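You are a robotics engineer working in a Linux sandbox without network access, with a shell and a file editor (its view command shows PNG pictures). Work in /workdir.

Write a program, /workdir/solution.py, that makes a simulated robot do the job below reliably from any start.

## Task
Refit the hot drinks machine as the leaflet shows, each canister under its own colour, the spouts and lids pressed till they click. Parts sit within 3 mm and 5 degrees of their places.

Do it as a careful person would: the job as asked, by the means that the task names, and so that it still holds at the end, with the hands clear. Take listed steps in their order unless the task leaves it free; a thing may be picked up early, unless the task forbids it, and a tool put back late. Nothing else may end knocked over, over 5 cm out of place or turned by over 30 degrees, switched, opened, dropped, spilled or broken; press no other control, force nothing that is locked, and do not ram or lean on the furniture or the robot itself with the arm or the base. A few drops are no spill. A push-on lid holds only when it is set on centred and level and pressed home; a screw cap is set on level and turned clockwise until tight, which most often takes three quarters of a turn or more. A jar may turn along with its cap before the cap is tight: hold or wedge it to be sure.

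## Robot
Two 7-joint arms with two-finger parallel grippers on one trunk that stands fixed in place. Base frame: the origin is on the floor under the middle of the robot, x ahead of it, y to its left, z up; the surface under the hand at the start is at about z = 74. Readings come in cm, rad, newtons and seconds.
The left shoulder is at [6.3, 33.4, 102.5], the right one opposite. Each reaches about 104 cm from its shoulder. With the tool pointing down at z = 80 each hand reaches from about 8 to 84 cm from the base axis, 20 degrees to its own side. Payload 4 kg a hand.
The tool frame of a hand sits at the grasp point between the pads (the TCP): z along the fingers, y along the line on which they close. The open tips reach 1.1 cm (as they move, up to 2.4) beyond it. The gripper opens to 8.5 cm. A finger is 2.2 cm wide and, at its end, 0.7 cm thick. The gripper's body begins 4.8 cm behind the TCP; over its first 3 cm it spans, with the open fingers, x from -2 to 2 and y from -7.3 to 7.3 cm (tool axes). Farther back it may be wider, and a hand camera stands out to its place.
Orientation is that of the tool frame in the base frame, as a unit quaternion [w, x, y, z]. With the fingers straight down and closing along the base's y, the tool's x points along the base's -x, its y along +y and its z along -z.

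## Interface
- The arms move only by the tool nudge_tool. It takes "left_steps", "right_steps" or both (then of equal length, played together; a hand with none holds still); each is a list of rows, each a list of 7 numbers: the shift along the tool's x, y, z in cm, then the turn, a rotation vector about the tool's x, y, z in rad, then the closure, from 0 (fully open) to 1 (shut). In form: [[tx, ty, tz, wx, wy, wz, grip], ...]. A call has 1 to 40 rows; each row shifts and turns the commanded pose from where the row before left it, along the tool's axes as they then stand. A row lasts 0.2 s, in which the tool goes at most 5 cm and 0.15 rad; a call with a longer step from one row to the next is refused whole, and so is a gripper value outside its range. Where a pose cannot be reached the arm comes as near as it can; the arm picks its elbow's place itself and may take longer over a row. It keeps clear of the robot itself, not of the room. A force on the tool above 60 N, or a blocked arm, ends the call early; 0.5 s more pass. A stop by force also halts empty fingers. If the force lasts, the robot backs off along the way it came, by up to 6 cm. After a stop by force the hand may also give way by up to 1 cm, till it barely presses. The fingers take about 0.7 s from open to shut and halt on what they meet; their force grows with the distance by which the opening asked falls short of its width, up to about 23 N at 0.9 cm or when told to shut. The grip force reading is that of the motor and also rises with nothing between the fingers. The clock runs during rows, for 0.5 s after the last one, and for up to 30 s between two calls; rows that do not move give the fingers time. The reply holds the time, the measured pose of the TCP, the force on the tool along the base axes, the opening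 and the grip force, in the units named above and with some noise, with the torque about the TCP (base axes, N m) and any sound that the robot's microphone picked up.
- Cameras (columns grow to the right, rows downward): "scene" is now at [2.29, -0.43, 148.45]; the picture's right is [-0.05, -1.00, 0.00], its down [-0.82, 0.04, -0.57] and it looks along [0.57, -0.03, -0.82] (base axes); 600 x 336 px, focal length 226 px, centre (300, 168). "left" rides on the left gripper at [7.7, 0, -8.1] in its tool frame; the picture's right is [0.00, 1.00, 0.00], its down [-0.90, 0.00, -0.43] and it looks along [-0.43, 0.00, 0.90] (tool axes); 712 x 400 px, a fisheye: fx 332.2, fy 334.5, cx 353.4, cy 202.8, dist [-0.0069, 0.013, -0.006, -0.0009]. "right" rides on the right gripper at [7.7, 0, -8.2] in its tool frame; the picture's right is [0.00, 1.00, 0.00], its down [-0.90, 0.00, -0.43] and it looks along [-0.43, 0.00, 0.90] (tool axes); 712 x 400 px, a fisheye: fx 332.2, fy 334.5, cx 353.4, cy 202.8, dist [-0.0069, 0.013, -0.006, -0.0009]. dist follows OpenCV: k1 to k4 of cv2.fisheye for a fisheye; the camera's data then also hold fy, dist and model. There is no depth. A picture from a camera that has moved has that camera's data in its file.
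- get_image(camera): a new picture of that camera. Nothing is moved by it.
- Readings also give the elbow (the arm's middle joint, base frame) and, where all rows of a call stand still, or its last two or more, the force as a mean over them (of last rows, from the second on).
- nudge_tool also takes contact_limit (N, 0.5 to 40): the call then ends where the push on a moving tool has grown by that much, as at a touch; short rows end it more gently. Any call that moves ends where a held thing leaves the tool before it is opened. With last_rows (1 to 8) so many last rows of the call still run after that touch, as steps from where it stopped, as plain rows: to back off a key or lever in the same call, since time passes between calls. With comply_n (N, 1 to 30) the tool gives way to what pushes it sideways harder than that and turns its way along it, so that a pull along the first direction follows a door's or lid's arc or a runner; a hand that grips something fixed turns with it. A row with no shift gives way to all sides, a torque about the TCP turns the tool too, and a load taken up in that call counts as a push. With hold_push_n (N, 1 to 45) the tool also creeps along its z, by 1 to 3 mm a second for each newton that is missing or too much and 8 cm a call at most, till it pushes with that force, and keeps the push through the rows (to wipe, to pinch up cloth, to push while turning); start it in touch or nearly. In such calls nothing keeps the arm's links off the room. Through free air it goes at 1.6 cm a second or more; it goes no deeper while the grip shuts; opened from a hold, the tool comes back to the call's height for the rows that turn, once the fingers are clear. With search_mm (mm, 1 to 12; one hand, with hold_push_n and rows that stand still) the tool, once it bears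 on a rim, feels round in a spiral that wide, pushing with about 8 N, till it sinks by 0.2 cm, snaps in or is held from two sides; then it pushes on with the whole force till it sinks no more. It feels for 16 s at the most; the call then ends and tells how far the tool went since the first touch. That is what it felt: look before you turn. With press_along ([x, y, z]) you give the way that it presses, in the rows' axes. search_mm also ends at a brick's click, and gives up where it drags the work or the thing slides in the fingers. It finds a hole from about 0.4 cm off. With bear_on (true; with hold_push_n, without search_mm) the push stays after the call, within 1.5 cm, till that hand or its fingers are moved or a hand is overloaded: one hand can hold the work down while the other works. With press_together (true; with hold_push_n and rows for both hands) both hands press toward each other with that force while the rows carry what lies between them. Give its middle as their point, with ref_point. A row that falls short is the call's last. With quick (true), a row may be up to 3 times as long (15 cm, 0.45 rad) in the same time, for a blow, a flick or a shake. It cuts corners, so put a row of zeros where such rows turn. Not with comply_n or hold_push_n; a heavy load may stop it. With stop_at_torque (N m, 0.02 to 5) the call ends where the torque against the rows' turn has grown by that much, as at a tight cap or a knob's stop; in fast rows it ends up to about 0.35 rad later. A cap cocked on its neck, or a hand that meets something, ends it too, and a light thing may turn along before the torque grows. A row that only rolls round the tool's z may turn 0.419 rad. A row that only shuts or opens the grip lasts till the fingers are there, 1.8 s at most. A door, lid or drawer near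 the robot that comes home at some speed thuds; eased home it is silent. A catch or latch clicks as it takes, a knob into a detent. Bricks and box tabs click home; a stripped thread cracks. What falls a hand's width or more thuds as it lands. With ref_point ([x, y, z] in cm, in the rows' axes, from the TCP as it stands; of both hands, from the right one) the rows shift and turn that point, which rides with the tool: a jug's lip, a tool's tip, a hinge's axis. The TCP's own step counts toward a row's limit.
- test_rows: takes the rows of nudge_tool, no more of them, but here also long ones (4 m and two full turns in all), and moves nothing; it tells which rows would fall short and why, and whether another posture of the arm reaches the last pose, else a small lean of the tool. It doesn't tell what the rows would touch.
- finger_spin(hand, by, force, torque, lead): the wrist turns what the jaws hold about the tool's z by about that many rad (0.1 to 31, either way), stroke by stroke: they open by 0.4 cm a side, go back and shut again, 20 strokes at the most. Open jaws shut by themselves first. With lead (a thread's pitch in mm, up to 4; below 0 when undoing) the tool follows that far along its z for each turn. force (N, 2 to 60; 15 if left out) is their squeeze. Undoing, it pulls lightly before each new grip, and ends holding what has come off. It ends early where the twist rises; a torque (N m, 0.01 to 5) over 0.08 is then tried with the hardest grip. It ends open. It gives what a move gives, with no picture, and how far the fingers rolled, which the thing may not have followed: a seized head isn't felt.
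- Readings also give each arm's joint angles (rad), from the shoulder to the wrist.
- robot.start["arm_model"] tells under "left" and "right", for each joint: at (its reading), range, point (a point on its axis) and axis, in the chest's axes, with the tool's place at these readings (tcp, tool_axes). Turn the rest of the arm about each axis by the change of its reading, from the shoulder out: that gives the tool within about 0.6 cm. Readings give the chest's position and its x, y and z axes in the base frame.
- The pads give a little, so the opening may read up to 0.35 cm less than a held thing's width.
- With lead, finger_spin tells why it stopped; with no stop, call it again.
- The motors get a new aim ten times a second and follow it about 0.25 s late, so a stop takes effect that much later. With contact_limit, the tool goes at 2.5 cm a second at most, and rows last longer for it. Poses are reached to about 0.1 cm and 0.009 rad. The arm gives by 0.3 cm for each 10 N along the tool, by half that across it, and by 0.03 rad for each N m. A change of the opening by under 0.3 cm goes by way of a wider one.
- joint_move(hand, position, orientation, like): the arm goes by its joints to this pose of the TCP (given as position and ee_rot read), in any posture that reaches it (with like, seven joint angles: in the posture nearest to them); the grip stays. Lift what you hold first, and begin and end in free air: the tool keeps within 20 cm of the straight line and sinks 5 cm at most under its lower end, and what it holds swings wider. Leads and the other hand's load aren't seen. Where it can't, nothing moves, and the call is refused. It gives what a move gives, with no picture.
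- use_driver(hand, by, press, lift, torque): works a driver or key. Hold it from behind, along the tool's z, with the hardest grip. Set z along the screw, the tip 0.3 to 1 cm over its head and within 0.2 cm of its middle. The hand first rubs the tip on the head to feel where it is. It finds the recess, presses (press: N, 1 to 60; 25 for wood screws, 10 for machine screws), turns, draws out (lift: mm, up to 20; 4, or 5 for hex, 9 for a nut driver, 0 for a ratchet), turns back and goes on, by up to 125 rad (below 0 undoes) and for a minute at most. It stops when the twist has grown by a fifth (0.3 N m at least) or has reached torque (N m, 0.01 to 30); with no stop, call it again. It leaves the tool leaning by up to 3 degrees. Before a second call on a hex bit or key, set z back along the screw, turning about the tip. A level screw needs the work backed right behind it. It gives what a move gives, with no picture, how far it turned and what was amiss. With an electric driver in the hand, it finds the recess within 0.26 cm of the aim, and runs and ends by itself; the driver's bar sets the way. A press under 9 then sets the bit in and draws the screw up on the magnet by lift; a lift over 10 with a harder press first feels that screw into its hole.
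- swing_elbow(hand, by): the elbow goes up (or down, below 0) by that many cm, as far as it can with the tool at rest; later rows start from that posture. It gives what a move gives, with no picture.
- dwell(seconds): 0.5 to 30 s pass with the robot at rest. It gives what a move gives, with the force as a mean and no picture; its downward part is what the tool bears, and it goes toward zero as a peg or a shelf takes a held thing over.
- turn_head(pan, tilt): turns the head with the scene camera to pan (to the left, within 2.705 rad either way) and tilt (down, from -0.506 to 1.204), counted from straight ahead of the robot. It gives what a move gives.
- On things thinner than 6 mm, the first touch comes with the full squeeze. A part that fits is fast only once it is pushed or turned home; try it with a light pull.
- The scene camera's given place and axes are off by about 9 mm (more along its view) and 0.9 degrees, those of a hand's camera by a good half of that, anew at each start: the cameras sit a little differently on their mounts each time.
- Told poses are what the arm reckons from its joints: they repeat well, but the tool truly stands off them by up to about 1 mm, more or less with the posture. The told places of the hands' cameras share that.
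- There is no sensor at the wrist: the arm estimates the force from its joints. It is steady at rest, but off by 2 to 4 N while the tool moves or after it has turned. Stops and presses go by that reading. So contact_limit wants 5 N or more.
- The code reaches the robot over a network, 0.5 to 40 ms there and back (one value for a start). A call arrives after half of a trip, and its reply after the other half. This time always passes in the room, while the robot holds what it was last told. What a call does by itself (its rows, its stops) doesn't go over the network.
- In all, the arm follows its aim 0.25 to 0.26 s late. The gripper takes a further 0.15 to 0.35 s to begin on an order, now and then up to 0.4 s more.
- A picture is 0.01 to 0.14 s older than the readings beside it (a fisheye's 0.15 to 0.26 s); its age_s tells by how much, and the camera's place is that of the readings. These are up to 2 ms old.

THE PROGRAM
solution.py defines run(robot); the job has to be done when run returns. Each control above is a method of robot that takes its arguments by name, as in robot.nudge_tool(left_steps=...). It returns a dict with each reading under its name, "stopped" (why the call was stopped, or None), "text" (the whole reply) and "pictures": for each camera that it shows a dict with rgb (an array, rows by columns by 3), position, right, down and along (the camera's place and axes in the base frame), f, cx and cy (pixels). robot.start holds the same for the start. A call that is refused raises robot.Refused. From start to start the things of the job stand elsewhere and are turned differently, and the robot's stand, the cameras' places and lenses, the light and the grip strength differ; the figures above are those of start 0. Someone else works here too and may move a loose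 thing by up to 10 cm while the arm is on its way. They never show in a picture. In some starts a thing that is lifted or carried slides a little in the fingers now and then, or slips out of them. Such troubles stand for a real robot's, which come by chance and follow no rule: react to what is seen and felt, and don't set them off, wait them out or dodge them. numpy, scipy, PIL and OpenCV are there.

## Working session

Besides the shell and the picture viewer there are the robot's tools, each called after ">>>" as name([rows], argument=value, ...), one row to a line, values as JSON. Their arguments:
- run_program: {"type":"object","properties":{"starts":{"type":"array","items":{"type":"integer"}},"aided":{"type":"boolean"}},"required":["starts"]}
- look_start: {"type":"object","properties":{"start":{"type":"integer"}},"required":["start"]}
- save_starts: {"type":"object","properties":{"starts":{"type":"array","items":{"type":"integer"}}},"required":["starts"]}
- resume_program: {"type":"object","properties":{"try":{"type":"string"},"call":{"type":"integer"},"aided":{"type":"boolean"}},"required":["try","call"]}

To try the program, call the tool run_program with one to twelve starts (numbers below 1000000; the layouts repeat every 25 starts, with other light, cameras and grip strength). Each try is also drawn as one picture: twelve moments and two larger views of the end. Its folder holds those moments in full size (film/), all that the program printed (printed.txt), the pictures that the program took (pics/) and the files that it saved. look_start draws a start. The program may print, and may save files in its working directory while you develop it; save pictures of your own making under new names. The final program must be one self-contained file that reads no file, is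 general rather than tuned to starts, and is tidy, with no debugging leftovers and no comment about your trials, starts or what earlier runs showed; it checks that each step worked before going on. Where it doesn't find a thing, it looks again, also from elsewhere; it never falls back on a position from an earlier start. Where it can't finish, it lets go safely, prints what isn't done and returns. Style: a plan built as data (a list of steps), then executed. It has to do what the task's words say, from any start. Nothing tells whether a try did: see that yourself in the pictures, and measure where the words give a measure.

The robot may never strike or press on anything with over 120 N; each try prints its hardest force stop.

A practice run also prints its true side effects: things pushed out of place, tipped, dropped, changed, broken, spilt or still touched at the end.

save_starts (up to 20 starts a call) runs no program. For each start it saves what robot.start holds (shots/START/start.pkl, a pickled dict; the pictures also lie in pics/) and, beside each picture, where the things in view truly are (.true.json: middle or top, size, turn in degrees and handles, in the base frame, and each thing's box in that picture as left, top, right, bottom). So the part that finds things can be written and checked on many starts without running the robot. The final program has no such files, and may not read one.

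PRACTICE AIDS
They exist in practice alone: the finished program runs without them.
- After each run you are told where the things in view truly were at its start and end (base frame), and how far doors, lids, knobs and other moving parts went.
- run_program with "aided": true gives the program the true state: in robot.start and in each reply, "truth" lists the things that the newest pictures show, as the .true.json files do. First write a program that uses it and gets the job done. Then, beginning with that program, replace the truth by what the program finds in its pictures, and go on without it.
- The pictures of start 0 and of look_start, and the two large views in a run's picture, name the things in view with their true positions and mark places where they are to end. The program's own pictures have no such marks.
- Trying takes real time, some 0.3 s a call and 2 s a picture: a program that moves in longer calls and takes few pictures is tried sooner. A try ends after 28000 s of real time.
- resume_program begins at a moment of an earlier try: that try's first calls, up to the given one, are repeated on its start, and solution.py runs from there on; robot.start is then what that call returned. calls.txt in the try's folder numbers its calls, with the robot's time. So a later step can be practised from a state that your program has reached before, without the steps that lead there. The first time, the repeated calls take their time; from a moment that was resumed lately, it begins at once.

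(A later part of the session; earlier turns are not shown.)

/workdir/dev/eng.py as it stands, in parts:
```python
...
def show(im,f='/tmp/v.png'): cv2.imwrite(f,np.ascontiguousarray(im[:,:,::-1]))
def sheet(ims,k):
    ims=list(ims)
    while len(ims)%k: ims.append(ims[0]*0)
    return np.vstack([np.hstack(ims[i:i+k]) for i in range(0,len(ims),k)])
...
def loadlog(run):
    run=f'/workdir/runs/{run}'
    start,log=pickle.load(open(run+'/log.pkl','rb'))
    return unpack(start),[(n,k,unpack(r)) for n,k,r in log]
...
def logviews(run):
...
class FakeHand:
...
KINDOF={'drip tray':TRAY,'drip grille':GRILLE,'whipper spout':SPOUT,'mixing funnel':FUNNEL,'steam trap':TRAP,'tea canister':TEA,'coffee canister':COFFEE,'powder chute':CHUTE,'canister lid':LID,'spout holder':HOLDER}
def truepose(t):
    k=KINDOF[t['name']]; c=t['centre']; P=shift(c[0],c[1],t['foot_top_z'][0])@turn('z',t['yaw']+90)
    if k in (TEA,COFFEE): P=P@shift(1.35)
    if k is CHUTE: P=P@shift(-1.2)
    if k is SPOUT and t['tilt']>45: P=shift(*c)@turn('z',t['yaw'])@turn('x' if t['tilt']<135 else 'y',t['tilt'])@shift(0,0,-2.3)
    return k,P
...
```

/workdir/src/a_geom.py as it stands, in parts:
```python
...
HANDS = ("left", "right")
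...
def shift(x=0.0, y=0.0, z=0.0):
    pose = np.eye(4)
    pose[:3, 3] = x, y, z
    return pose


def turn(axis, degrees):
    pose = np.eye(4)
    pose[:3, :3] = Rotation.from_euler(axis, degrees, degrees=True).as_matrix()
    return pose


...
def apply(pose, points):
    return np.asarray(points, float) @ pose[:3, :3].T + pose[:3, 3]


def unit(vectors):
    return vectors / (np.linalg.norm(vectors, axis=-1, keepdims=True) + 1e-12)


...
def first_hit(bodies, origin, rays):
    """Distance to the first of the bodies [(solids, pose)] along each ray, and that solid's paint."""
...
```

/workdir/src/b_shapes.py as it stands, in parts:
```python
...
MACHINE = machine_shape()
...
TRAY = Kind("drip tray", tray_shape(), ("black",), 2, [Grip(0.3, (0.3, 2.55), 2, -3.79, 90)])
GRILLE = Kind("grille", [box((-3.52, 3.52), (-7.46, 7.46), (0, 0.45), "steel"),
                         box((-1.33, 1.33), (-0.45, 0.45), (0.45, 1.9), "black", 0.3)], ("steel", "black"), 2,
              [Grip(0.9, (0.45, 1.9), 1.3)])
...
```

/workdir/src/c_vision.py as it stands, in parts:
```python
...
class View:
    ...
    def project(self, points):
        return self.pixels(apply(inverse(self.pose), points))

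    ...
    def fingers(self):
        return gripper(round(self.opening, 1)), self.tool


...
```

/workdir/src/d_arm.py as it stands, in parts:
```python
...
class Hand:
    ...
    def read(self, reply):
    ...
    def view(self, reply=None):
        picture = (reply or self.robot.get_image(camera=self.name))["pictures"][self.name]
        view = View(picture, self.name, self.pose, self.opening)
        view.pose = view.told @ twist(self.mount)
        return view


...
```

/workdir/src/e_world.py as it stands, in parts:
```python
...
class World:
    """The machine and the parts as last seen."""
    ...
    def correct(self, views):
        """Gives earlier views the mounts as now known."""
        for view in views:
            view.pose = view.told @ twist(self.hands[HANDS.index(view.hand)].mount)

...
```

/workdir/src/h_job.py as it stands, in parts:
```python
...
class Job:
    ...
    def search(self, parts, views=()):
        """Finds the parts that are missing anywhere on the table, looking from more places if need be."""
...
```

>>> run_program(starts=[0,3,6,16], aided=true)

```text
start 0: the program ran to its end; ended at 739 s after 350 calls; force stops 0; side effects: none; picture: runs/013_start0/film.png
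truly, at the start (base frame, cm): mixing funnel middle [56.1, -19.3, 76.2], turned -81.0 degrees; steam trap middle [47.0, -14.6, 74.9], turned -129.0 degrees; tea canister middle [63.7, 20.4, 79.2], turned 73.0 degrees; powder chute middle [39.2, 8.8, 76.2], turned 141.0 degrees; mixing funnel middle [56.7, -28.2, 76.2], turned -84.0 degrees; steam trap middle [47.2, -30.9, 74.9], turned -86.0 degrees; coffee canister middle [46.9, 16.7, 79.2], turned 92.0 degrees; powder chute middle [52.6, 30.2, 76.2], turned -3.0 degrees; drip tray middle [37.2, -23.9, 75.3], turned -88.0 degrees; drip grille middle [36.8, -4.3, 75.0], turned 91.0 degrees; whipper spout middle [66.8, -37.8, 76.3], turned 114.0 degrees; canister lid middle [40.1, 27.9, 75.2], turned -16.0 degrees; whipper spout middle [47.1, -38.9, 76.3], turned -94.0 degrees; canister lid middle [77.2, 34.3, 75.2], turned 82.0 degrees
truly, at the end (base frame, cm): mixing funnel middle [51.8, 4.4, 89.6], turned -66.0 degrees; steam trap middle [51.8, -4.4, 92.1], turned -69.0 degrees; tea canister middle [60.6, 4.5, 98.8], turned -90.0 degrees; powder chute middle [53.0, -4.4, 94.5], turned -88.0 degrees; mixing funnel middle [51.8, -4.4, 89.6], turned -114.0 degrees; steam trap middle [51.9, 4.4, 92.1], turned -116.0 degrees; coffee canister middle [60.6, -4.4, 98.8], turned -90.0 degrees; powder chute middle [53.1, 4.4, 94.5], turned -88.0 degrees; drip tray middle [49.4, 0.0, 76.5], turned 90.0 degrees; drip grille middle [49.3, -0.4, 78.5], turned 90.0 degrees; canister lid middle [62.0, 4.5, 104.8], turned 90.0 degrees; canister lid middle [61.9, -4.4, 104.8], turned 90.0 degrees; peanut bar middle [41.5, -58.5, 74.8], turned 5.0 degrees; snack box left front ear middle [38.1, -76.5, 74.1], turned to -0.0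 degrees (shut 90.0, open 0.0); snack box left inner wall middle [48.0, -68.3, 74.1], turned to 0.0 degrees (shut 90.0, open 0.0); snack box left wall top middle [48.0, -72.0, 74.1], turned to 0.0 degrees (shut 90.0, open 0.0)
truly, parts that move: snack box left front ear turns from 90 (shut) to 0 (open) degrees: -0 at the start, -0 to -0 on the way, -0 at the end; snack box left inner wall turns from 90 (shut) to 0 (open) degrees: 0 at the start, 0 to 0 on the way, 0 at the end; snack box left wall top turns from 90 (shut) to 0 (open) degrees: 0 at the start, 0 to 0 on the way, 0 at the end
real 588 s, sim 739 s, calls 350 {'test_rows': 12, 'nudge_tool': 343, 'get_image': 108, 'joint_move': 32}

start 3: the program ran to its end; ended at 764 s after 364 calls; force stops 0; side effects: none; picture: runs/013_start3/film.png
truly, at the start (base frame, cm): mixing funnel middle [57.1, 11.4, 76.2], turned 152.0 degrees; steam trap middle [46.6, 12.1, 74.9], turned 13.0 degrees; tea canister middle [66.7, 40.4, 79.2], turned -114.0 degrees; powder chute middle [36.0, 44.4, 76.2], turned -3.0 degrees; mixing funnel middle [54.4, -13.4, 76.2], turned -101.0 degrees; steam trap middle [55.0, 1.5, 74.9], turned 133.0 degrees; coffee canister middle [74.0, 54.6, 79.2], turned -132.0 degrees; powder chute middle [52.1, 45.5, 76.2], turned -67.0 degrees; drip tray middle [40.4, -6.3, 75.3], turned -125.0 degrees; drip grille middle [37.9, 25.3, 75.0], turned -84.0 degrees; whipper spout middle [65.0, -10.0, 76.3], turned 52.0 degrees; canister lid middle [40.8, 62.1, 75.3], turned -5.0 degrees; whipper spout middle [68.3, -1.6, 76.3], turned 82.0 degrees; canister lid middle [50.8, 56.9, 75.2], turned 169.0 degrees
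truly, at the end (base frame, cm): mixing funnel middle [51.8, 20.6, 89.6], turned 76.0 degrees; steam trap middle [51.8, 20.6, 92.1], turned 103.0 degrees; tea canister middle [60.5, 29.4, 98.8], turned -90.0 degrees; powder chute middle [52.9, 20.6, 94.5], turned -90.0 degrees; mixing funnel middle [51.8, 29.4, 89.6], turned 79.0 degrees; steam trap middle [51.8, 29.4, 92.1], turned 163.0 degrees; coffee canister middle [60.6, 20.5, 98.8], turned -90.0 degrees; powder chute middle [53.0, 29.4, 94.5], turned -90.0 degrees; drip tray middle [49.2, 25.1, 76.5], turned 90.0 degrees; drip grille middle [49.1, 25.2, 78.1], turned 90.0 degrees; canister lid middle [61.9, 20.5, 104.8], turned 90.0 degrees; canister lid middle [61.9, 29.4, 104.8], turned -90.0 degrees; snack box front wall middle [38.0, -65.0, 74.1], turned to 0.0 degrees (shut 90.0, open 0.0); snack box right front ear middle [38.1, -78.5, 74.1], turned to -0.0 degrees (shut 90.0, open 0.0); snack box left front ear middle [38.1, -51.5, 74.1], turned to -0.0 degrees (shut 90.0, open 0.0); snack box middle [48.0, -65.0, 74.1], turned -90.0 degrees
truly, parts that move: snack box front wall turns from 90 (shut) to 0 (open) degrees: 0 at the start, 0 to 0 on the way, 0 at the end; snack box right front ear turns from 90 (shut) to 0 (open) degrees: -0 at the start, -0 to -0 on the way, -0 at the end; snack box left front ear turns from 90 (shut) to 0 (open) degrees: -0 at the start, -0 to -0 on the way, -0 at the end; snack box left outer wall turns from 90 (shut) to 0 (open) degrees: 0 at the start, 0 to 0 on the way, 0 at the end
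grille: no free way for the right hand
grille: no free way for the right hand
real 622 s, sim 764 s, calls 364 {'test_rows': 22, 'nudge_tool': 358, 'get_image': 115, 'joint_move': 17}

start 6: the program ran to its end; ended at 267 s after 114 calls; force stops 0; side effects: none; picture: runs/013_start6/film.png
truly, at the start (base frame, cm): mixing funnel middle [52.1, -5.0, 76.2], turned -87.0 degrees; steam trap middle [43.6, -7.4, 74.9], turned -77.0 degrees; tea canister middle [60.4, 28.5, 79.2], turned -108.0 degrees; powder chute middle [47.2, 45.2, 76.2], turned 144.0 degrees; mixing funnel middle [42.3, -31.3, 76.2], turned 155.0 degrees; steam trap middle [44.7, -21.0, 74.9], turned 146.0 degrees; coffee canister middle [59.1, 42.1, 79.2], turned 61.0 degrees; powder chute middle [32.8, 42.9, 76.2], turned 133.0 degrees; drip tray middle [33.1, -6.2, 75.3], turned -91.0 degrees; drip grille middle [34.8, 12.2, 75.0], turned -103.0 degrees; whipper spout middle [59.0, -2.6, 76.3], turned 16.0 degrees; canister lid middle [31.3, 30.5, 75.2], turned -163.0 degrees; whipper spout middle [61.0, -26.6, 76.3], turned -145.0 degrees; canister lid middle [44.7, 28.8, 75.2], turned -81.0 degrees; spout holder middle [60.0, -12.5, 75.7], turned -90.0 degrees
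truly, at the end (base frame, cm): mixing funnel middle [52.1, -5.0, 76.2], turned -87.0 degrees; steam trap middle [43.6, -7.4, 74.9], turned -77.0 degrees; tea canister middle [60.4, 28.5, 79.2], turned -108.0 degrees; powder chute middle [47.2, 45.2, 76.2], turned 144.0 degrees; mixing funnel middle [42.3, -31.3, 76.2], turned 155.0 degrees; steam trap middle [44.7, -21.0, 74.9], turned 146.0 degrees; coffee canister middle [59.1, 42.1, 79.2], turned 61.0 degrees; powder chute middle [32.8, 42.9, 76.2], turned 133.0 degrees; drip tray middle [44.5, 9.9, 76.5], turned -90.0 degrees; drip grille middle [44.6, 9.9, 78.1], turned -90.0 degrees; whipper spout middle [59.0, -2.6, 76.3], turned 16.0 degrees; canister lid middle [31.3, 30.5, 75.2], turned -163.0 degrees; whipper spout middle [61.0, -26.6, 76.3], turned -145.0 degrees; canister lid middle [44.7, 28.8, 75.2], turned -81.0 degrees; snack box left front ear middle [33.1, -66.5, 74.1], turned to -0.0 degrees (shut 90.0, open 0.0); snack box front wall middle [33.0, -80.0, 74.1], turned to 0.0 degrees (shut 90.0, open 0.0)
truly, parts that move: snack box left front ear turns from 90 (shut) to 0 (open) degrees: -0 at the start, -0 to -0 on the way, -0 at the end; snack box front wall turns from 90 (shut) to 0 (open) degrees: 0 at the start, 0 to 0 on the way, 0 at the end; snack box left outer wall turns from 90 (shut) to 0 (open) degrees: 0 at the start, 0 to 0 on the way, 0 at the end; snack box left wall top turns from 90 (shut) to 0 (open) degrees: 0 at the start, 0 to 0 on the way, 0 at the end
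spout: no way to take the spout to its place
spout: no way to take the spout to its place
spout: no way to take the spout to its place
spout: no way to take the spout to its place
spout: no way to take the spout to its place
spout: no way to take the spout to its place
spout: no way to take the spout to its place
spout: no way to take the spout to its place
spout: no way to take the spout to its place
spout: no way to take the spout to its place
not done: spout
real 435 s, sim 267 s, calls 114 {'test_rows': 22, 'nudge_tool': 98, 'get_image': 35, 'joint_move': 10}

start 16: the program ran to its end; ended at 656 s after 335 calls; force stops 0; side effects: none; picture: runs/013_start16/film.png
truly, at the start (base frame, cm): mixing funnel middle [52.7, -23.8, 76.2], turned -72.0 degrees; steam trap middle [39.1, -23.3, 74.9], turned 1.0 degrees; tea canister middle [81.9, 10.0, 79.2], turned -68.0 degrees; powder chute middle [33.5, 15.6, 76.2], turned 170.0 degrees; mixing funnel middle [50.4, -44.1, 76.2], turned 114.0 degrees; steam trap middle [49.4, -32.9, 74.9], turned -96.0 degrees; coffee canister middle [60.1, 25.9, 79.2], turned 175.0 degrees; powder chute middle [38.5, 31.7, 76.2], turned -91.0 degrees; drip tray middle [39.0, -40.4, 75.3], turned -89.0 degrees; drip grille middle [39.1, -6.6, 75.0], turned 85.0 degrees; whipper spout middle [67.8, -40.3, 76.3], turned 79.0 degrees; canister lid middle [58.3, 13.1, 75.2], turned 89.0 degrees; whipper spout middle [58.3, -38.5, 76.3], turned -163.0 degrees; canister lid middle [42.4, 14.1, 75.2], turned 4.0 degrees; spout holder middle [65.0, -27.5, 75.7], turned -90.0 degrees
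truly, at the end (base frame, cm): mixing funnel middle [51.9, -9.4, 89.6], turned -57.0 degrees; steam trap middle [51.8, -0.6, 92.1], turned -14.0 degrees; tea canister middle [60.6, -0.5, 98.8], turned -90.0 degrees; powder chute middle [53.0, -0.5, 94.5], turned -89.0 degrees; mixing funnel middle [51.8, -0.6, 89.6], turned 99.0 degrees; steam trap middle [51.9, -9.4, 92.1], turned -66.0 degrees; coffee canister middle [60.6, -9.4, 98.8], turned -90.0 degrees; powder chute middle [53.1, -9.4, 94.5], turned -90.0 degrees; drip tray middle [49.7, -4.9, 76.5], turned 90.0 degrees; drip grille middle [49.6, -4.8, 78.1], turned 91.0 degrees; canister lid middle [61.9, -0.5, 104.8], turned 90.0 degrees; canister lid middle [61.9, -9.4, 104.8], turned 90.0 degrees; peanut bar middle [41.5, -63.5, 74.8], turned 5.0 degrees; snack box left front ear middle [38.1, -81.5, 74.1], turned to -0.0 degrees (shut 90.0, open 0.0); idli middle [51.2, 61.3, 75.5], turned -90.0 degrees; snack box left inner wall middle [48.0, -73.3, 74.1], turned to 0.0 degrees (shut 90.0, open 0.0)
truly, parts that move: snack box left front ear turns from 90 (shut) to 0 (open) degrees: -0 at the start, -0 to -0 on the way, -0 at the end; snack box left inner wall turns from 90 (shut) to 0 (open) degrees: 0 at the start, 0 to 0 on the way, 0 at the end; snack box left wall top turns from 90 (shut) to 0 (open) degrees: 0 at the start, 0 to 0 on the way, 0 at the end
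real 540 s, sim 656 s, calls 335 {'joint_move': 28, 'test_rows': 12, 'nudge_tool': 298, 'get_image': 108}
```

```bash
cd /workdir; cut -c1-215 runs/013_start0/notes.txt | grep -v -E "calibrate|found|travel|posture|register" | awk '{ if ($3=="load") {print $1,$2,$3,$4,$5,$6,$7,$8,$9, "...", $(NF-7),$(NF-6),$(NF-5),$(NF-4),$(NF-3),$(NF-2),$(NF-1),$NF} else print }' | sed -n 1,125p
```

```text
  49 #36 machine [51.776 -0.035 74.   ] -0.04019596112787191 [array([-0.044, -0.145, -1.157, -0.007, -0.008,  0.003]), array([ 0.08 , -0.098, -0.316,  0.   , -0.006,  0.001])]
  49 #36 move drip tray right True 1.5 -88/0 89/0 0.3 2.3 2.3
  80 #40 observe drip tray 0.91 199 [-0.    0.11  0.    0.    0.   -0.  ] ERR 0.08 0.01 -0.00 yaw -0 tilt 0
  84 #42 close 0.8 179 [-0.02  0.02  0.    0.    0.    0.  ] ERR 0.06 0.03 -0.00 yaw -0 tilt 0
  85 #43 grip right drip tray 0.28 [-1.5 -0.2 -0.7]
  85 #44 held 0.71 163 [-0.02  0.    0.    0.    0.    0.  ] ERR 0.09 0.02 -0.00 yaw -0 tilt 0
98 #48 load drip tray 164 firm 0.49 [-0.02 ... ERR 0.19 0.20 -0.43 yaw -1 tilt 7
  98 #48 slid
104 #52 load drip tray 163 firm 0.69 [ ... ERR 0.19 0.21 -0.42 yaw -1 tilt 7
107 #54 load drip tray 135 firm 0.73 [ ... ERR 0.29 0.17 -0.31 yaw -1 tilt 7
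 107 #54 aim [-0.14  0.09 -0.11] [0.09 0.35]
 109 #55 touch [0.02 0.05 0.86] [-1.7  2.  -1.2] False
 112 #56 felt [ 0.09  0.16 -0.48] [-1.6  3.1  1.8] False
 115 #59 inspect drip tray 183 level 0.46 [-3.17 -0.17  0.    0.    0.    0.01] free 0.67 [-2.92 -0.27 -0.07 -0.02  0.08  0.02] ERR 0.31 -0.27 -0.07 yaw -1 tilt 0
 138 #66 pushed [-0.08 -0.01  0.04] [ 0.5 -1.2 -1.1]
 143 #70 inspect drip tray 121 level 0.70 [ 0.15 -0.13  0.    0.    0.    0.  ] free 0.88 [ 0.08 -0.23 -0.06  0.01  0.03  0.01] ERR 0.15 -0.18 -0.06 yaw 1 tilt 0
 143 #70 move grille left True 3.4 0/40 0/40 0.9 2.9 2.9
 168 #79 observe grille 0.94 122 [-0.07  0.01  0.    0.    0.    0.  ] ERR -0.06 -0.08 -0.00 yaw -0 tilt 0
 173 #81 close 0.86 114 [-0.1   0.01  0.    0.    0.    0.  ] ERR -0.15 -0.07 -0.00 yaw -0 tilt 0
 174 #82 grip left grille 1.0 [-0.8 -1.  -0.7]
 174 #83 held 0.67 105 [-0.06  0.    0.    0.    0.    0.  ] ERR -0.12 0.02 -0.00 yaw -0 tilt 0
181 #88 load grille 105 firm 0.56 [ 0.01 ... ERR -0.03 0.06 -0.03 yaw -0 tilt 0
 181 #88 base drip tray 0.88 74 [-0.   -0.02  0.  ] ERR 0.14 -0.20 -0.06 yaw 1 tilt 0
184 #90 load grille 105 firm 0.64 [ 0. ... ERR -0.04 0.02 0.04 yaw -0 tilt 1
 184 #90 base drip tray 0.87 84 [0.03 0.01 0.  ] ERR 0.17 -0.19 -0.06 yaw 1 tilt 0
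 184 #90 aim [ 0.35 -0.35 -0.05] [0.06 0.2 ]
 186 #91 touch [-0.02 -0.02  0.75] [ 1.  -0.5  1.4] False
 203 #92 felt [-0.52  0.03  0.31] [ 0.3 -1.2  4.4] False
213 #98 load grille 111 firm 0.57 [-0. -0.03 ... ERR -0.04 0.02 -0.05 yaw 1 tilt 2
 213 #98 base drip tray 0.84 74 [-0.01  0.01  0.  ] ERR 0.16 -0.38 -0.06 yaw 1 tilt 0
215 #100 load grille 105 firm 0.61 [ 0.01 ... ERR -0.03 -0.08 -0.10 yaw 1 tilt 1
 215 #100 base drip tray 0.85 84 [-0.    0.07  0.  ] ERR 0.16 -0.31 -0.06 yaw 1 tilt 0
 215 #100 aim [ 0.2  -0.23 -0.03] [0.09 0.31]
 218 #101 touch [0.   0.02 0.66] [ 0.3 -1.1  0.9] False
 235 #102 felt [-0.58 -0.17  0.24] [ 2.2 -0.2  6.4] False
 239 #105 inspect grille 84 level 0.39 [-0.05 -0.14  0.    0.    0.    0.03] free 0.71 [ 0.05 -0.23  0.02 -0.04 -0.    0.01] ERR 0.47 0.17 -0.38 yaw 1 tilt 3
 239 #105 move spout right True 0.4 15/0 0/0 3.2 5.2 5.2
 263 #113 observe spout 0.68 34 [-0.03  0.02 -0.14  0.    0.    0.  ] ERR -0.04 0.05 -0.12 yaw 0 tilt 0
 267 #115 close 0.76 41 [ 0.05  0.03 -0.1   0.    0.    0.  ] ERR 0.01 0.07 -0.22 yaw 0 tilt 0
 269 #116 grip right spout 3.2 [ 0.4  0.3 -0.3]
 269 #117 held 0.55 40 [-0.02 -0.    0.    0.    0.   -0.  ] ERR -0.06 0.04 -0.12 yaw 0 tilt 0
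285 #122 load spout 40 firm 0.63 [ 0. ... ERR 0.09 0.00 -0.08 yaw 0 tilt 0
287 #124 load spout 40 firm 0.57 [-0.01 0.01 ... ERR 0.08 -0.00 -0.18 yaw 0 tilt 1
 287 #124 aim [-0.04  0.04  0.01] [0.03 0.11]
 293 #125 touch [ 0.02  0.03 -0.1 ] [ 0.4  0.9 -0.9] True
 296 #126 press [ 0.02  0.03 -0.1 ] [-0.4 -0.4 -0.1] True
 299 #129 inspect spout 34 level 0.78 [ 0.05 -0.    0.    0.    0.    0.  ] free 0.80 [ 0.11  0.01 -0.11  0.   -0.    0.  ] ERR 0.03 -0.04 -0.00 yaw 0 tilt 0
 299 #129 move spout right True 0.4 -30/0 0/0 3.2 5.2 5.2
 308 #133 observe spout 0.63 34 [ 0.06  0.   -0.14  0.    0.    0.  ] ERR -0.00 0.05 -0.10 yaw 0 tilt 0
 312 #135 close 0.7 41 [ 0.06 -0.04 -0.11  0.    0.    0.  ] ERR 0.06 0.02 -0.21 yaw 0 tilt 0
 314 #136 grip right spout 3.15 [ 0.7  1.1 -0.5]
 314 #137 held 0.51 37 [-0.04  0.02  0.    0.    0.    0.  ] ERR -0.03 0.09 -0.10 yaw 0 tilt 0
322 #141 load spout 34 firm 0.64 [-0.01 -0. ... ERR 0.00 0.04 -0.13 yaw 0 tilt 0
325 #143 load spout 33 firm 0.58 [-0.01 0.02 ... ERR 0.06 0.01 -0.22 yaw 0 tilt 0
 325 #143 aim [-0.08 -0.02  0.09] [0.14 0.47]
 328 #144 touch [0.11 0.03 1.42] [ 3.1 -2.9 -1.4] False
 331 #145 felt [ 0.11  0.06 -0.18] [ 3.3 -2.   0.4] True
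 333 #146 press [ 0.11  0.06 -0.18] [ 0.4 -0.3  0.6] True
 336 #149 inspect spout 34 level 0.75 [0.04 0.01 0.   0.   0.   0.  ] free 0.78 [ 0.11  0.02 -0.11  0.   -0.   -0.  ] ERR 0.02 -0.03 -0.00 yaw 0 tilt 0
 336 #149 move funnel right True 0.1 -15/0 0/0 5.6 7.6 7.6
 343 #153 observe funnel 0.8 116 [-0.05  0.04  0.    0.    0.    0.  ] ERR -0.08 0.04 -0.00 yaw 0 tilt 0
 347 #155 close 0.6 114 [-0.02  0.06  0.    0.    0.    0.  ] ERR -0.10 0.10 -0.00 yaw 0 tilt 0
 349 #156 grip right funnel 5.65 [ 1.6 -1.   1.7]
 349 #157 held 0.53 114 [-0.02  0.03  0.    0.    0.    0.  ] ERR -0.09 0.07 -0.00 yaw 0 tilt 0
356 #161 load funnel 114 firm 0.52 [-0.01 -0.03 ... ERR -0.04 -0.04 -0.03 yaw 0 tilt 0
 356 #161 base spout 0.8 26 [0.01 0.01 0.  ] ERR 0.04 -0.03 -0.00 yaw 0 tilt 0
359 #163 load funnel 114 firm 0.58 [-0. 0.02 ... ERR -0.08 -0.02 -0.03 yaw 0 tilt 1
 359 #163 base spout 0.56 13 [ 0.   -0.01  0.  ] ERR 0.04 -0.04 -0.00 yaw 0 tilt 0
 359 #163 aim [ 0.11  0.03 -0.01] [0.02 0.09]
 362 #164 touch [-0.05  0.01  0.02] [0.2 0.  0.4] False
 365 #167 inspect funnel 111 level 0.83 [0.1 0.  0.  0.  0.  0. ] free 0.86 [-0.05  0.01  0.06  0.    0.03 -0.  ] ERR 0.07 -0.03 -0.00 yaw 0 tilt 0
 365 #167 move funnel right True 0.1 29/0 0/0 5.6 7.6 7.6
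 370 #170 observe funnel 0.74 118 [-0.11 -0.    0.    0.    0.    0.  ] ERR -0.10 0.01 -0.00 yaw 0 tilt 0
 375 #172 close 0.58 114 [-0.09 -0.03  0.    0.    0.    0.  ] ERR -0.19 -0.02 -0.00 yaw 0 tilt 0
 376 #173 grip right funnel 5.65 [-0.4  0.9  1.7]
 376 #174 held 0.47 114 [0.03 0.04 0.   0.   0.   0.  ] ERR -0.09 -0.04 -0.00 yaw 0 tilt 0
384 #178 load funnel 114 firm 0.52 [ 0.01 ... ERR -0.03 0.01 -0.01 yaw 0 tilt 0
 384 #178 base spout 0.75 26 [ 0.01 -0.    0.  ] ERR 0.03 -0.03 -0.00 yaw 0 tilt 0
386 #180 load funnel 114 firm 0.58 [-0.01 0.02 ... ERR -0.03 -0.02 0.02 yaw 0 tilt 1
 386 #180 base spout 0.54 14 [0.   0.01 0.  ] ERR 0.03 -0.02 -0.00 yaw 0 tilt 0
 386 #180 aim [ 0.09 -0.02 -0.09] [0.05 0.13]
 389 #181 touch [-0.01  0.06  0.63] [-1.4 -2.1  0.5] False
 396 #182 felt [-0.21  0.02  0.09] [-1.  -0.1  1.4] False
 399 #185 inspect funnel 115 level 0.78 [ 0.01 -0.    0.    0.    0.    0.  ] free 0.87 [-0.26 -0.    0.13  0.    0.04 -0.  ] ERR -0.02 -0.04 -0.00 yaw 0 tilt 0
 399 #185 move steam trap right True 0.7 29/0 0/0 5.7 7.7 7.7
 417 #191 observe steam trap 0.83 54 [-0.03  0.1   0.    0.    0.    0.  ] ERR 0.04 0.09 -0.00 yaw 0 tilt 0
 421 #193 close 0.86 54 [ 0.03 -0.01  0.    0.    0.    0.  ] ERR 0.06 0.08 -0.00 yaw 0 tilt 0
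 423 #194 grip right steam trap 5.75 [ 1.6  0.2 -1. ]
 423 #195 held 0.77 54 [ 0.   -0.01  0.    0.    0.    0.  ] ERR 0.05 0.08 -0.00 yaw 0 tilt 0
442 #201 load steam trap 54 firm 0.74 [ ... ERR 0.11 -0.06 0.05 yaw 0 tilt 0
 442 #201 base funnel 0.79 78 [-0.02  0.01  0.  ] ERR 0.05 -0.02 -0.00 yaw 0 tilt 0
445 #203 load steam trap 54 firm 0.79 [-0.01 ... ERR 0.06 0.01 0.07 yaw 0 tilt 0
 445 #203 base funnel 0.5 52 [ 0.01 -0.    0.  ] ERR 0.06 -0.02 -0.00 yaw 0 tilt 0
 445 #203 aim [ 0.11  0.05 -0.  ] [0.02 0.16]
 449 #204 touch [0.07 0.06 0.04] [ 0.9 -0.7  1.6] False
 452 #207 inspect steam trap 54 level 0.91 [0.19 0.05 0.   0.   0.   0.  ] free 0.91 [ 0.14  0.05  0.07 -0.    0.01  0.  ] ERR 0.07 -0.08 -0.00 yaw 0 tilt 0
 452 #207 move steam trap right True 1.8 -59/-8 0/-8 5.7 7.7 7.7
 461 #211 observe steam trap 0.85 54 [-0.07  0.04  0.    0.    0.    0.  ] ERR 0.03 -0.03 -0.00 yaw 0 tilt 0
 465 #213 close 0.76 54 [-0.02  0.02  0.    0.    0.    0.  ] ERR 0.01 -0.01 -0.00 yaw 0 tilt 0
 467 #214 grip right steam trap 5.75 [-0.3 -1.6 -0.2]
 467 #215 held 0.77 54 [-0.02  0.02  0.   -0.    0.   -0.  ] ERR -0.06 0.00 -0.00 yaw 0 tilt 0
475 #219 load steam trap 54 firm 0.69 [-0. ... ERR 0.08 -0.07 0.03 yaw 0 tilt 0
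 475 #219 base funnel 0.82 59 [-0. -0.  0.] ERR -0.02 -0.04 -0.00 yaw 0 tilt 0
478 #221 load steam trap 54 firm 0.76 [ ... ERR 0.05 -0.07 -0.01 yaw 0 tilt 1
 478 #221 base funnel 0.59 45 [-0.05 -0.01  0.  ] ERR -0.07 -0.04 -0.00 yaw 0 tilt 0
 478 #221 aim [-0.11  0.01 -0.04] [0.05 0.03]
 481 #222 touch [0.07 0.02 0.07] [0.4 3.1 2.8] False
 484 #225 inspect steam trap 54 level 0.90 [0.06 0.   0.   0.   0.   0.  ] free 0.90 [ 0.02 -0.    0.05 -0.    0.03 -0.  ] ERR 0.13 -0.03 -0.00 yaw 0 tilt 0
 484 #225 move tea canister left True 0.9 163/7 0/7 5.5 7.5 7.5
 502 #232 observe tea canister 0.82 249 [ 0.06  0.04  0.    0.    0.   -0.  ] ERR -0.01 -0.17 0.05 yaw 0 tilt 0
 506 #234 close 0.73 243 [ 0.06  0.    0.    0.    0.   -0.  ] ERR -0.06 -0.16 0.05 yaw 0 tilt 0
 508 #235 grip left tea canister 5.6 [0.2 0.7 4. ]
 508 #236 held 0.76 240 [ 0.07  0.15 -0.    0.    0.   -0.  ] ERR -0.12 -0.09 -0.05 yaw 0 tilt 0
518 #240 load tea canister 249 firm 0.76 [-0. ... ERR -0.00 -0.10 0.06 yaw 0 tilt 0
521 #242 load tea canister 249 firm 0.85 [ ... ERR 0.04 -0.02 0.10 yaw -0 tilt 1
 521 #242 aim [-0.09  0.04 -0.05] [0.04 0.15]
 524 #243 touch [0.08 0.07 0.17] [ 0.1  0.9 -1.6] False
 528 #246 inspect tea canister 245 level 0.87 [ 0.07  0.06  0.    0.    0.   -0.  ] free 0.91 [ 0.07  0.06  0.03 -0.   -0.01  0.  ] ERR 0.02 -0.08 0.05 yaw -0 tilt 0
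 528 #246 move coffee canister right True 2.1 -178/7 0/7 5.5 7.5 7.5
 550 #254 observe coffee canister 0.79 239 [ 0.11 -0.06  0.    0.    0.    0.01] ERR -0.02 -0.01 0.05 yaw -0 tilt 0
 554 #256 close 0.74 244 [ 0.06 -0.05  0.    0.    0.   -0.01] ERR -0.08 0.03 0.05 yaw -0 tilt 0
 556 #257 grip right coffee canister 5.6 [ 0.1 -0.3  1. ]
 556 #258 held 0.76 244 [ 0.05 -0.1   0.    0.   -0.   -0.  ] ERR -0.07 -0.02 0.05 yaw -0 tilt 0
566 #262 load coffee canister 231 firm 0.85 [-0.03 ... ERR 0.03 0.03 0.05 yaw -0 tilt 0
569 #264 load coffee canister 235 firm 0.83 [-0.02 ... ERR -0.01 -0.08 0.09 yaw 0 tilt 0
```

View /workdir/runs/013_start0/film.png

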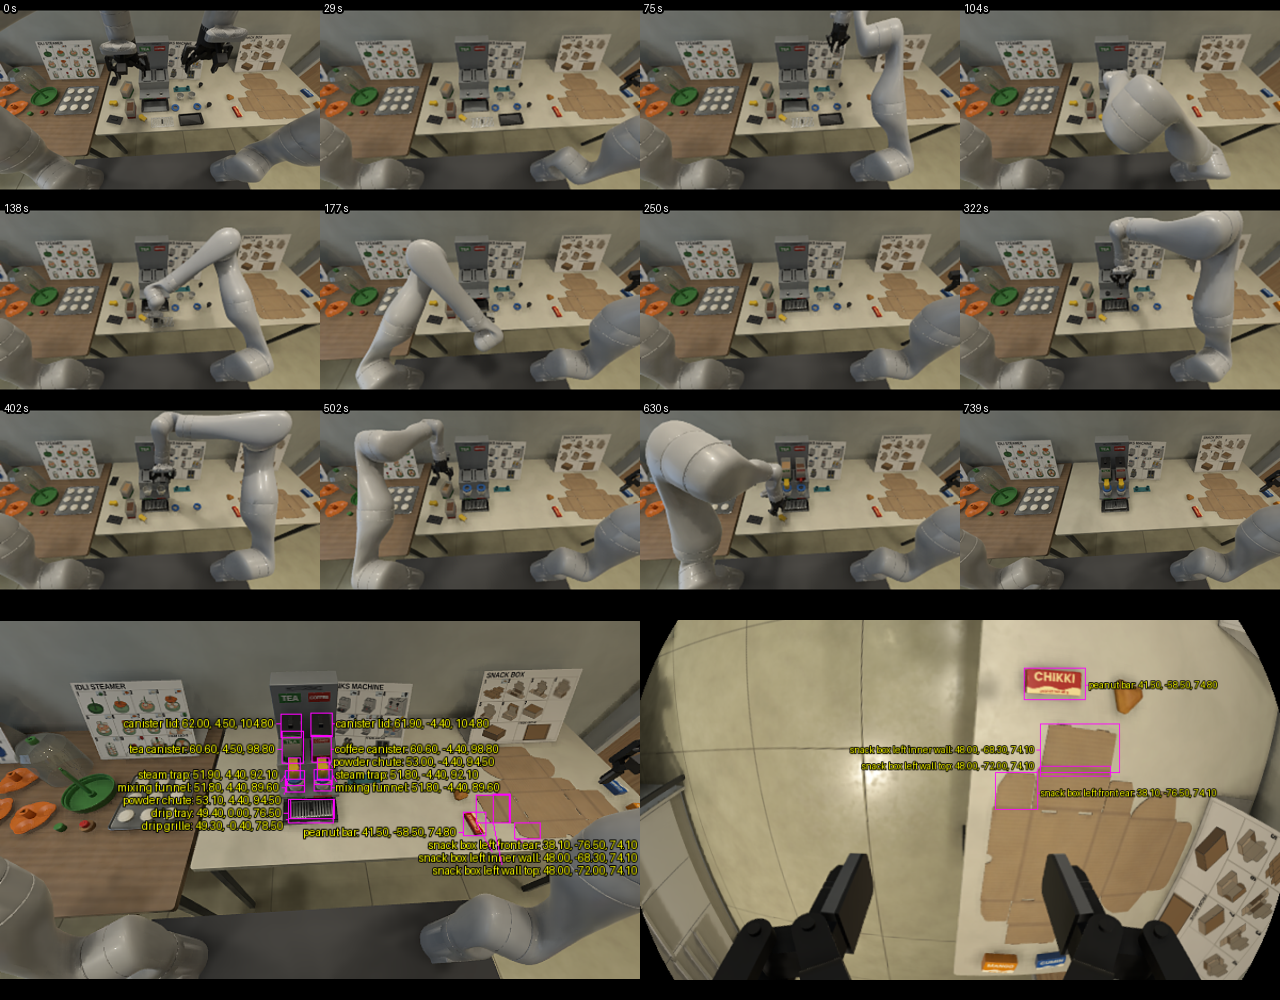

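```bash
cd /workdir/dev; cat >> eng.py <<'E'
def runworld(run):
    """views of a run with the mounts that it found"""
    import re
    start,V=logviews(run); line=next(l for l in open(f'/workdir/runs/{run}/notes.txt') if ' machine [' in l)
    nums=[float(x) for x in re.findall(r'-?\d+\.\d*(?:e-?\d+)?',line.split('machine')[1])]
    W=World([FakeHand(h) for h in HANDS],[]); W.machine=shift(*nums[:3])@turn('z',nums[3]); W.hands[0].mount=np.array(nums[4:10]); W.hands[1].mount=np.array(nums[10:16]); W.correct(V)
    return W,V
def tposes(v,kind): return [truepose(t)[1] for t in v.truth or [] if KINDOF.get(t['name']) is kind]
def wire(view,bodies,k=2,gamma=.6):
    im=(255*(view.rgb/255.)**gamma).astype(np.uint8); im=cv2.resize(im,None,fx=k,fy=k,interpolation=cv2.INTER_CUBIC)
    for (solids,pose),col in zip(bodies,[(255,0,0),(0,255,0),(0,160,255),(255,255,0)]*5):
        for s in solids:
            P=apply(pose,s.points); e=view.pose[:3,3]; d=np.linalg.norm(P-e,axis=1)
            hit=first_hit([*bodies,view.fingers()],e,unit(P-e))[0]
            for p in view.project(P[hit>d-0.05]): cv2.circle(im,tuple(int(v) for v in np.round(((p+.5)*k-.5)*4)),5,col,-1,cv2.LINE_AA,2)
    return im[::-1,::-1]
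E
cat > /tmp/a.py <<'E'
from eng import *
W,V=runworld('013_start0'); ims=[]
M=shift(51.73,0,74)
for c in (54,59,70,90):
    v=next(v for v in V if v.call==c)
    B=[(MACHINE,M)]+[(k.solids,p) for k in (TRAY,GRILLE) for p in tposes(v,k)]
    if c==54: t=[t for t in v.truth if t['name']=='drip tray'][0]; B=[(MACHINE,M),(TRAY.solids,shift(*t['centre'])@turn('y',-t['tilt'])@shift(0,0,-1.3))]
    ims.append(wire(v,B)[100:,200:1224])
show(sheet(ims,2))
E
./py /tmp/a.py
```

```text
(no output)
```

View /tmp/v.png

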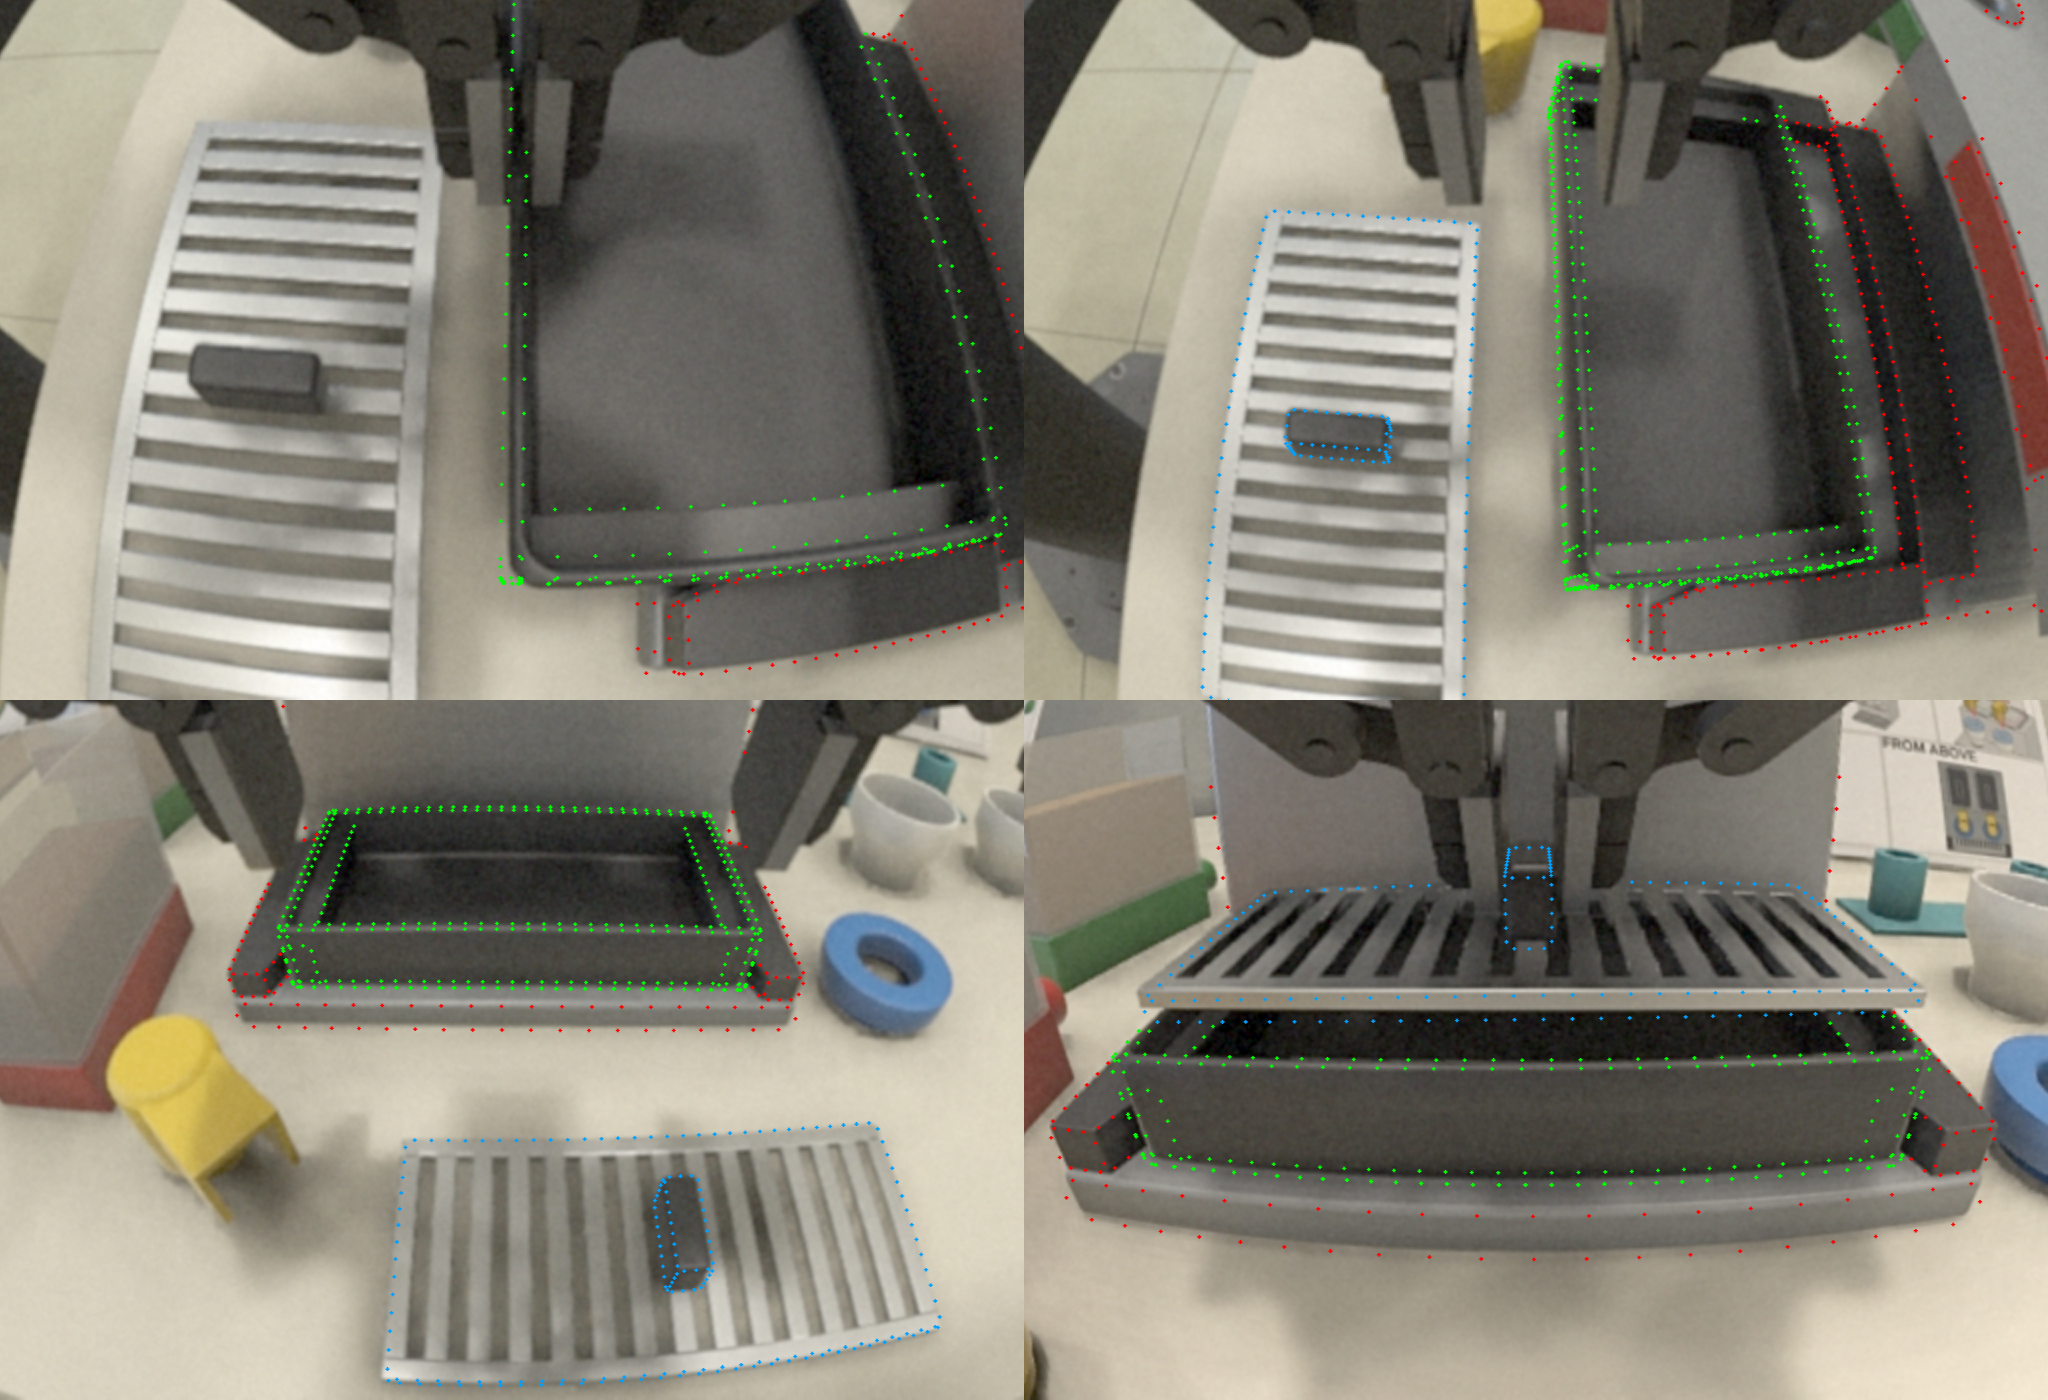

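```bash
cd /workdir/dev; cat > /tmp/a.py <<'E'
from eng import *
import re
for run in ('013_start0','013_start3','013_start6','013_start16'):
  start,log=loadlog(run); N=open(f'/workdir/runs/{run}/notes.txt').read().split('\n')
  for j in [j for j,l in enumerate(N) if ' touch ' in l][:2]:
    c=int(re.search(r'#(\d+)',N[j]).group(1)); print(run,N[j][:70])
    for i in range(c-2,c+3):
      n,k,r=log[i]; h='left' if 'left_steps' in k else 'right'
      if n!='nudge_tool' : continue
      for t in r.get('truth') or []:
        if t['name']==('drip tray' if j==[j for j,l in enumerate(N) if ' touch ' in l][0] else 'drip grille'): print('   ',i+1,t['centre'],t['yaw'],t['tilt'],t['foot_top_z'],t['size'],r[h+'_position'],r[h+'_ft_torque'],(r['stopped'] or '')[15:60])
E
./py /tmp/a.py
```

```text
013_start0  109 #55 touch [0.02 0.05 0.86] [-1.7  2.  -1.2] False
    55 [45.8, -0.2, 77.8] 91.0 7 [75.9, 79.7] [16.0, 8.0, 2.6] [41.77, -0.36, 79.13] [-0.18, -0.25, -0.07] 8 (right hand): the force on the tool changed
    56 [45.9, -0.1, 76.7] 91.0 9 [74.7, 78.6] [16.0, 8.0, 2.6] [41.84, -0.25, 77.79] [-0.22, -0.18, -0.12] 5 (right hand): it sank and bears again, or i
    57 [46.6, 0.0, 76.6] 92.0 3 [75.1, 78.1] [16.0, 8.0, 2.6] [41.82, -0.26, 77.71] [-0.1, -0.14, -0.02] 
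    58 [46.6, 0.0, 76.5] 92.0 0 [75.2, 77.8] [16.0, 8.0, 2.6] [40.79, -0.51, 84.63] [-0.22, 0.07, -0.14] 
013_start0  186 #91 touch [-0.02 -0.02  0.75] [ 1.  -0.5  1.4] False
    91 [50.0, -0.3, 78.8] 91.0 0 [77.8, 79.9] [15.2, 7.2, 2.0] [48.48, -0.4, 81.07] [0.1, 0.09, 0.08] 7 (left hand): the force on the tool changed 
    92 [49.4, -0.4, 78.4] 90.0 3 [77.1, 79.8] [15.2, 7.2, 2.0] [47.98, -0.35, 80.63] [-0.2, -0.14, -0.09] 
    93 [49.8, -0.2, 79.1] 91.0 1 [78.0, 80.1] [15.2, 7.2, 2.0] [48.43, -0.24, 81.24] [-0.08, 0.15, 0.0] 
    94 [43.4, 0.0, 81.7] 90.0 2 [80.4, 83.0] [15.2, 7.2, 2.0] [41.84, -0.01, 83.82] [0.2, 0.1, 0.06] 
013_start3  124 #54 touch [ 0.    0.02 -0.12] [-0.4  1.2  2.7] False
    54 [46.0, 24.9, 76.7] 90.0 9 [74.8, 78.6] [16.0, 8.0, 2.6] [41.93, 24.9, 77.86] [-0.15, -0.03, -0.06] 14 (right hand): the force on the tool change
    55 [46.2, 24.9, 76.5] 90.0 0 [75.2, 77.8] [16.0, 8.0, 2.6] [41.92, 24.9, 77.85] [-0.19, -0.01, -0.14] 
    56 [46.2, 24.9, 76.5] 90.0 0 [75.2, 77.8] [16.0, 8.0, 2.6] [40.91, 24.87, 84.8] [0.25, -0.05, 0.03] 
013_start3  264 #116 touch [0.05 0.05 0.6 ] [-1.4 -1.8  1.4] False
    116 [50.0, 24.9, 78.7] 90.0 1 [77.7, 79.8] [15.2, 7.2, 2.0] [48.33, 24.84, 80.98] [0.11, -0.09, 0.36] 9 (right hand): the force on the tool changed
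    117 [50.1, 24.8, 78.5] 90.0 6 [77.1, 79.8] [15.2, 7.2, 2.0] [48.32, 24.77, 80.52] [-0.02, 0.27, 0.18] 
    118 [50.1, 24.8, 78.5] 90.0 6 [77.1, 79.8] [15.2, 7.2, 2.0] [48.31, 24.77, 80.51] [0.03, 0.26, 0.0] 
    119 [50.1, 24.8, 78.5] 90.0 6 [77.1, 79.8] [15.2, 7.2, 2.0] [43.51, 24.49, 85.11] [0.17, 0.13, 0.12] 
013_start6  115 #56 touch [ 0.01 -0.03 -0.  ] [ 1.5 -0.5  0.9] False
    56 [41.1, 10.1, 76.7] -90.0 9 [74.8, 78.6] [16.0, 8.0, 2.6] [37.03, 9.88, 77.86] [0.12, 0.24, -0.11] 13 (left hand): the force on the tool changed
    57 [41.5, 10.1, 76.5] -91.0 0 [75.2, 77.8] [16.0, 8.0, 2.6] [37.01, 9.89, 77.86] [-0.13, 0.31, -0.11] 
    58 [41.5, 10.1, 76.5] -91.0 0 [75.2, 77.8] [16.0, 8.0, 2.6] [36.04, 9.96, 84.76] [0.48, 0.16, -0.13] 
013_start6  178 #89 touch [0.08 0.04 0.6 ] [-1.   0.9  2.1] False
    89 [45.0, 10.1, 78.7] -90.0 1 [77.6, 79.8] [15.2, 7.2, 2.0] [43.4, 10.11, 80.93] [-0.02, 0.13, -0.14] 9 (right hand): the force on the tool changed
    90 [44.4, 10.1, 78.3] -90.0 3 [77.1, 79.4] [15.2, 7.2, 2.0] [42.65, 10.19, 80.37] [-0.02, -0.04, -0.12] 
    91 [44.4, 10.1, 78.1] -90.0 0 [77.1, 79.1] [15.2, 7.2, 2.0] [42.64, 10.17, 80.37] [-0.14, -0.17, -0.19] 
    92 [44.4, 10.1, 78.1] -90.0 0 [77.1, 79.1] [15.2, 7.2, 2.0] [37.97, 10.19, 85.12] [-0.16, -0.03, -0.25] 
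013_start16  108 #54 touch [ 0.02  0.04 -0.21] [-0.3  0.2 -0.3] False
    54 [46.1, -4.9, 76.7] 90.0 9 [74.8, 78.6] [16.0, 8.0, 2.6] [42.03, -4.93, 78.27] [-0.02, -0.03, 0.23] 15 (right hand): the force on the tool change
    55 [46.3, -4.9, 76.5] 90.0 0 [75.2, 77.8] [16.0, 8.0, 2.6] [42.02, -4.93, 78.27] [0.06, -0.04, 0.16] 
    56 [46.3, -4.9, 76.5] 90.0 0 [75.2, 77.8] [16.0, 8.0, 2.6] [40.99, -5.01, 85.17] [0.08, -0.19, 0.02] 
013_start16  170 #87 touch [-0.02 -0.04  0.6 ] [ 2.  -1.2  0.7] False
    87 [49.9, -4.9, 78.7] 90.0 1 [77.6, 79.8] [15.2, 7.2, 2.0] [48.22, -4.91, 80.95] [0.42, 0.33, 0.14] 7 (left hand): the force on the tool changed 
    88 [49.6, -4.8, 78.2] 91.0 1 [77.1, 79.2] [15.2, 7.2, 2.0] [47.95, -4.84, 80.32] [0.26, 0.21, 0.15] 5 (left hand): it sank and bears again, or is
    89 [49.6, -4.8, 78.1] 91.0 0 [77.1, 79.1] [15.2, 7.2, 2.0] [47.95, -4.85, 80.32] [0.18, 0.08, 0.15] 
    90 [49.6, -4.8, 78.1] 91.0 0 [77.1, 79.1] [15.2, 7.2, 2.0] [43.39, -4.84, 85.61] [0.17, 0.17, 0.09] 
```

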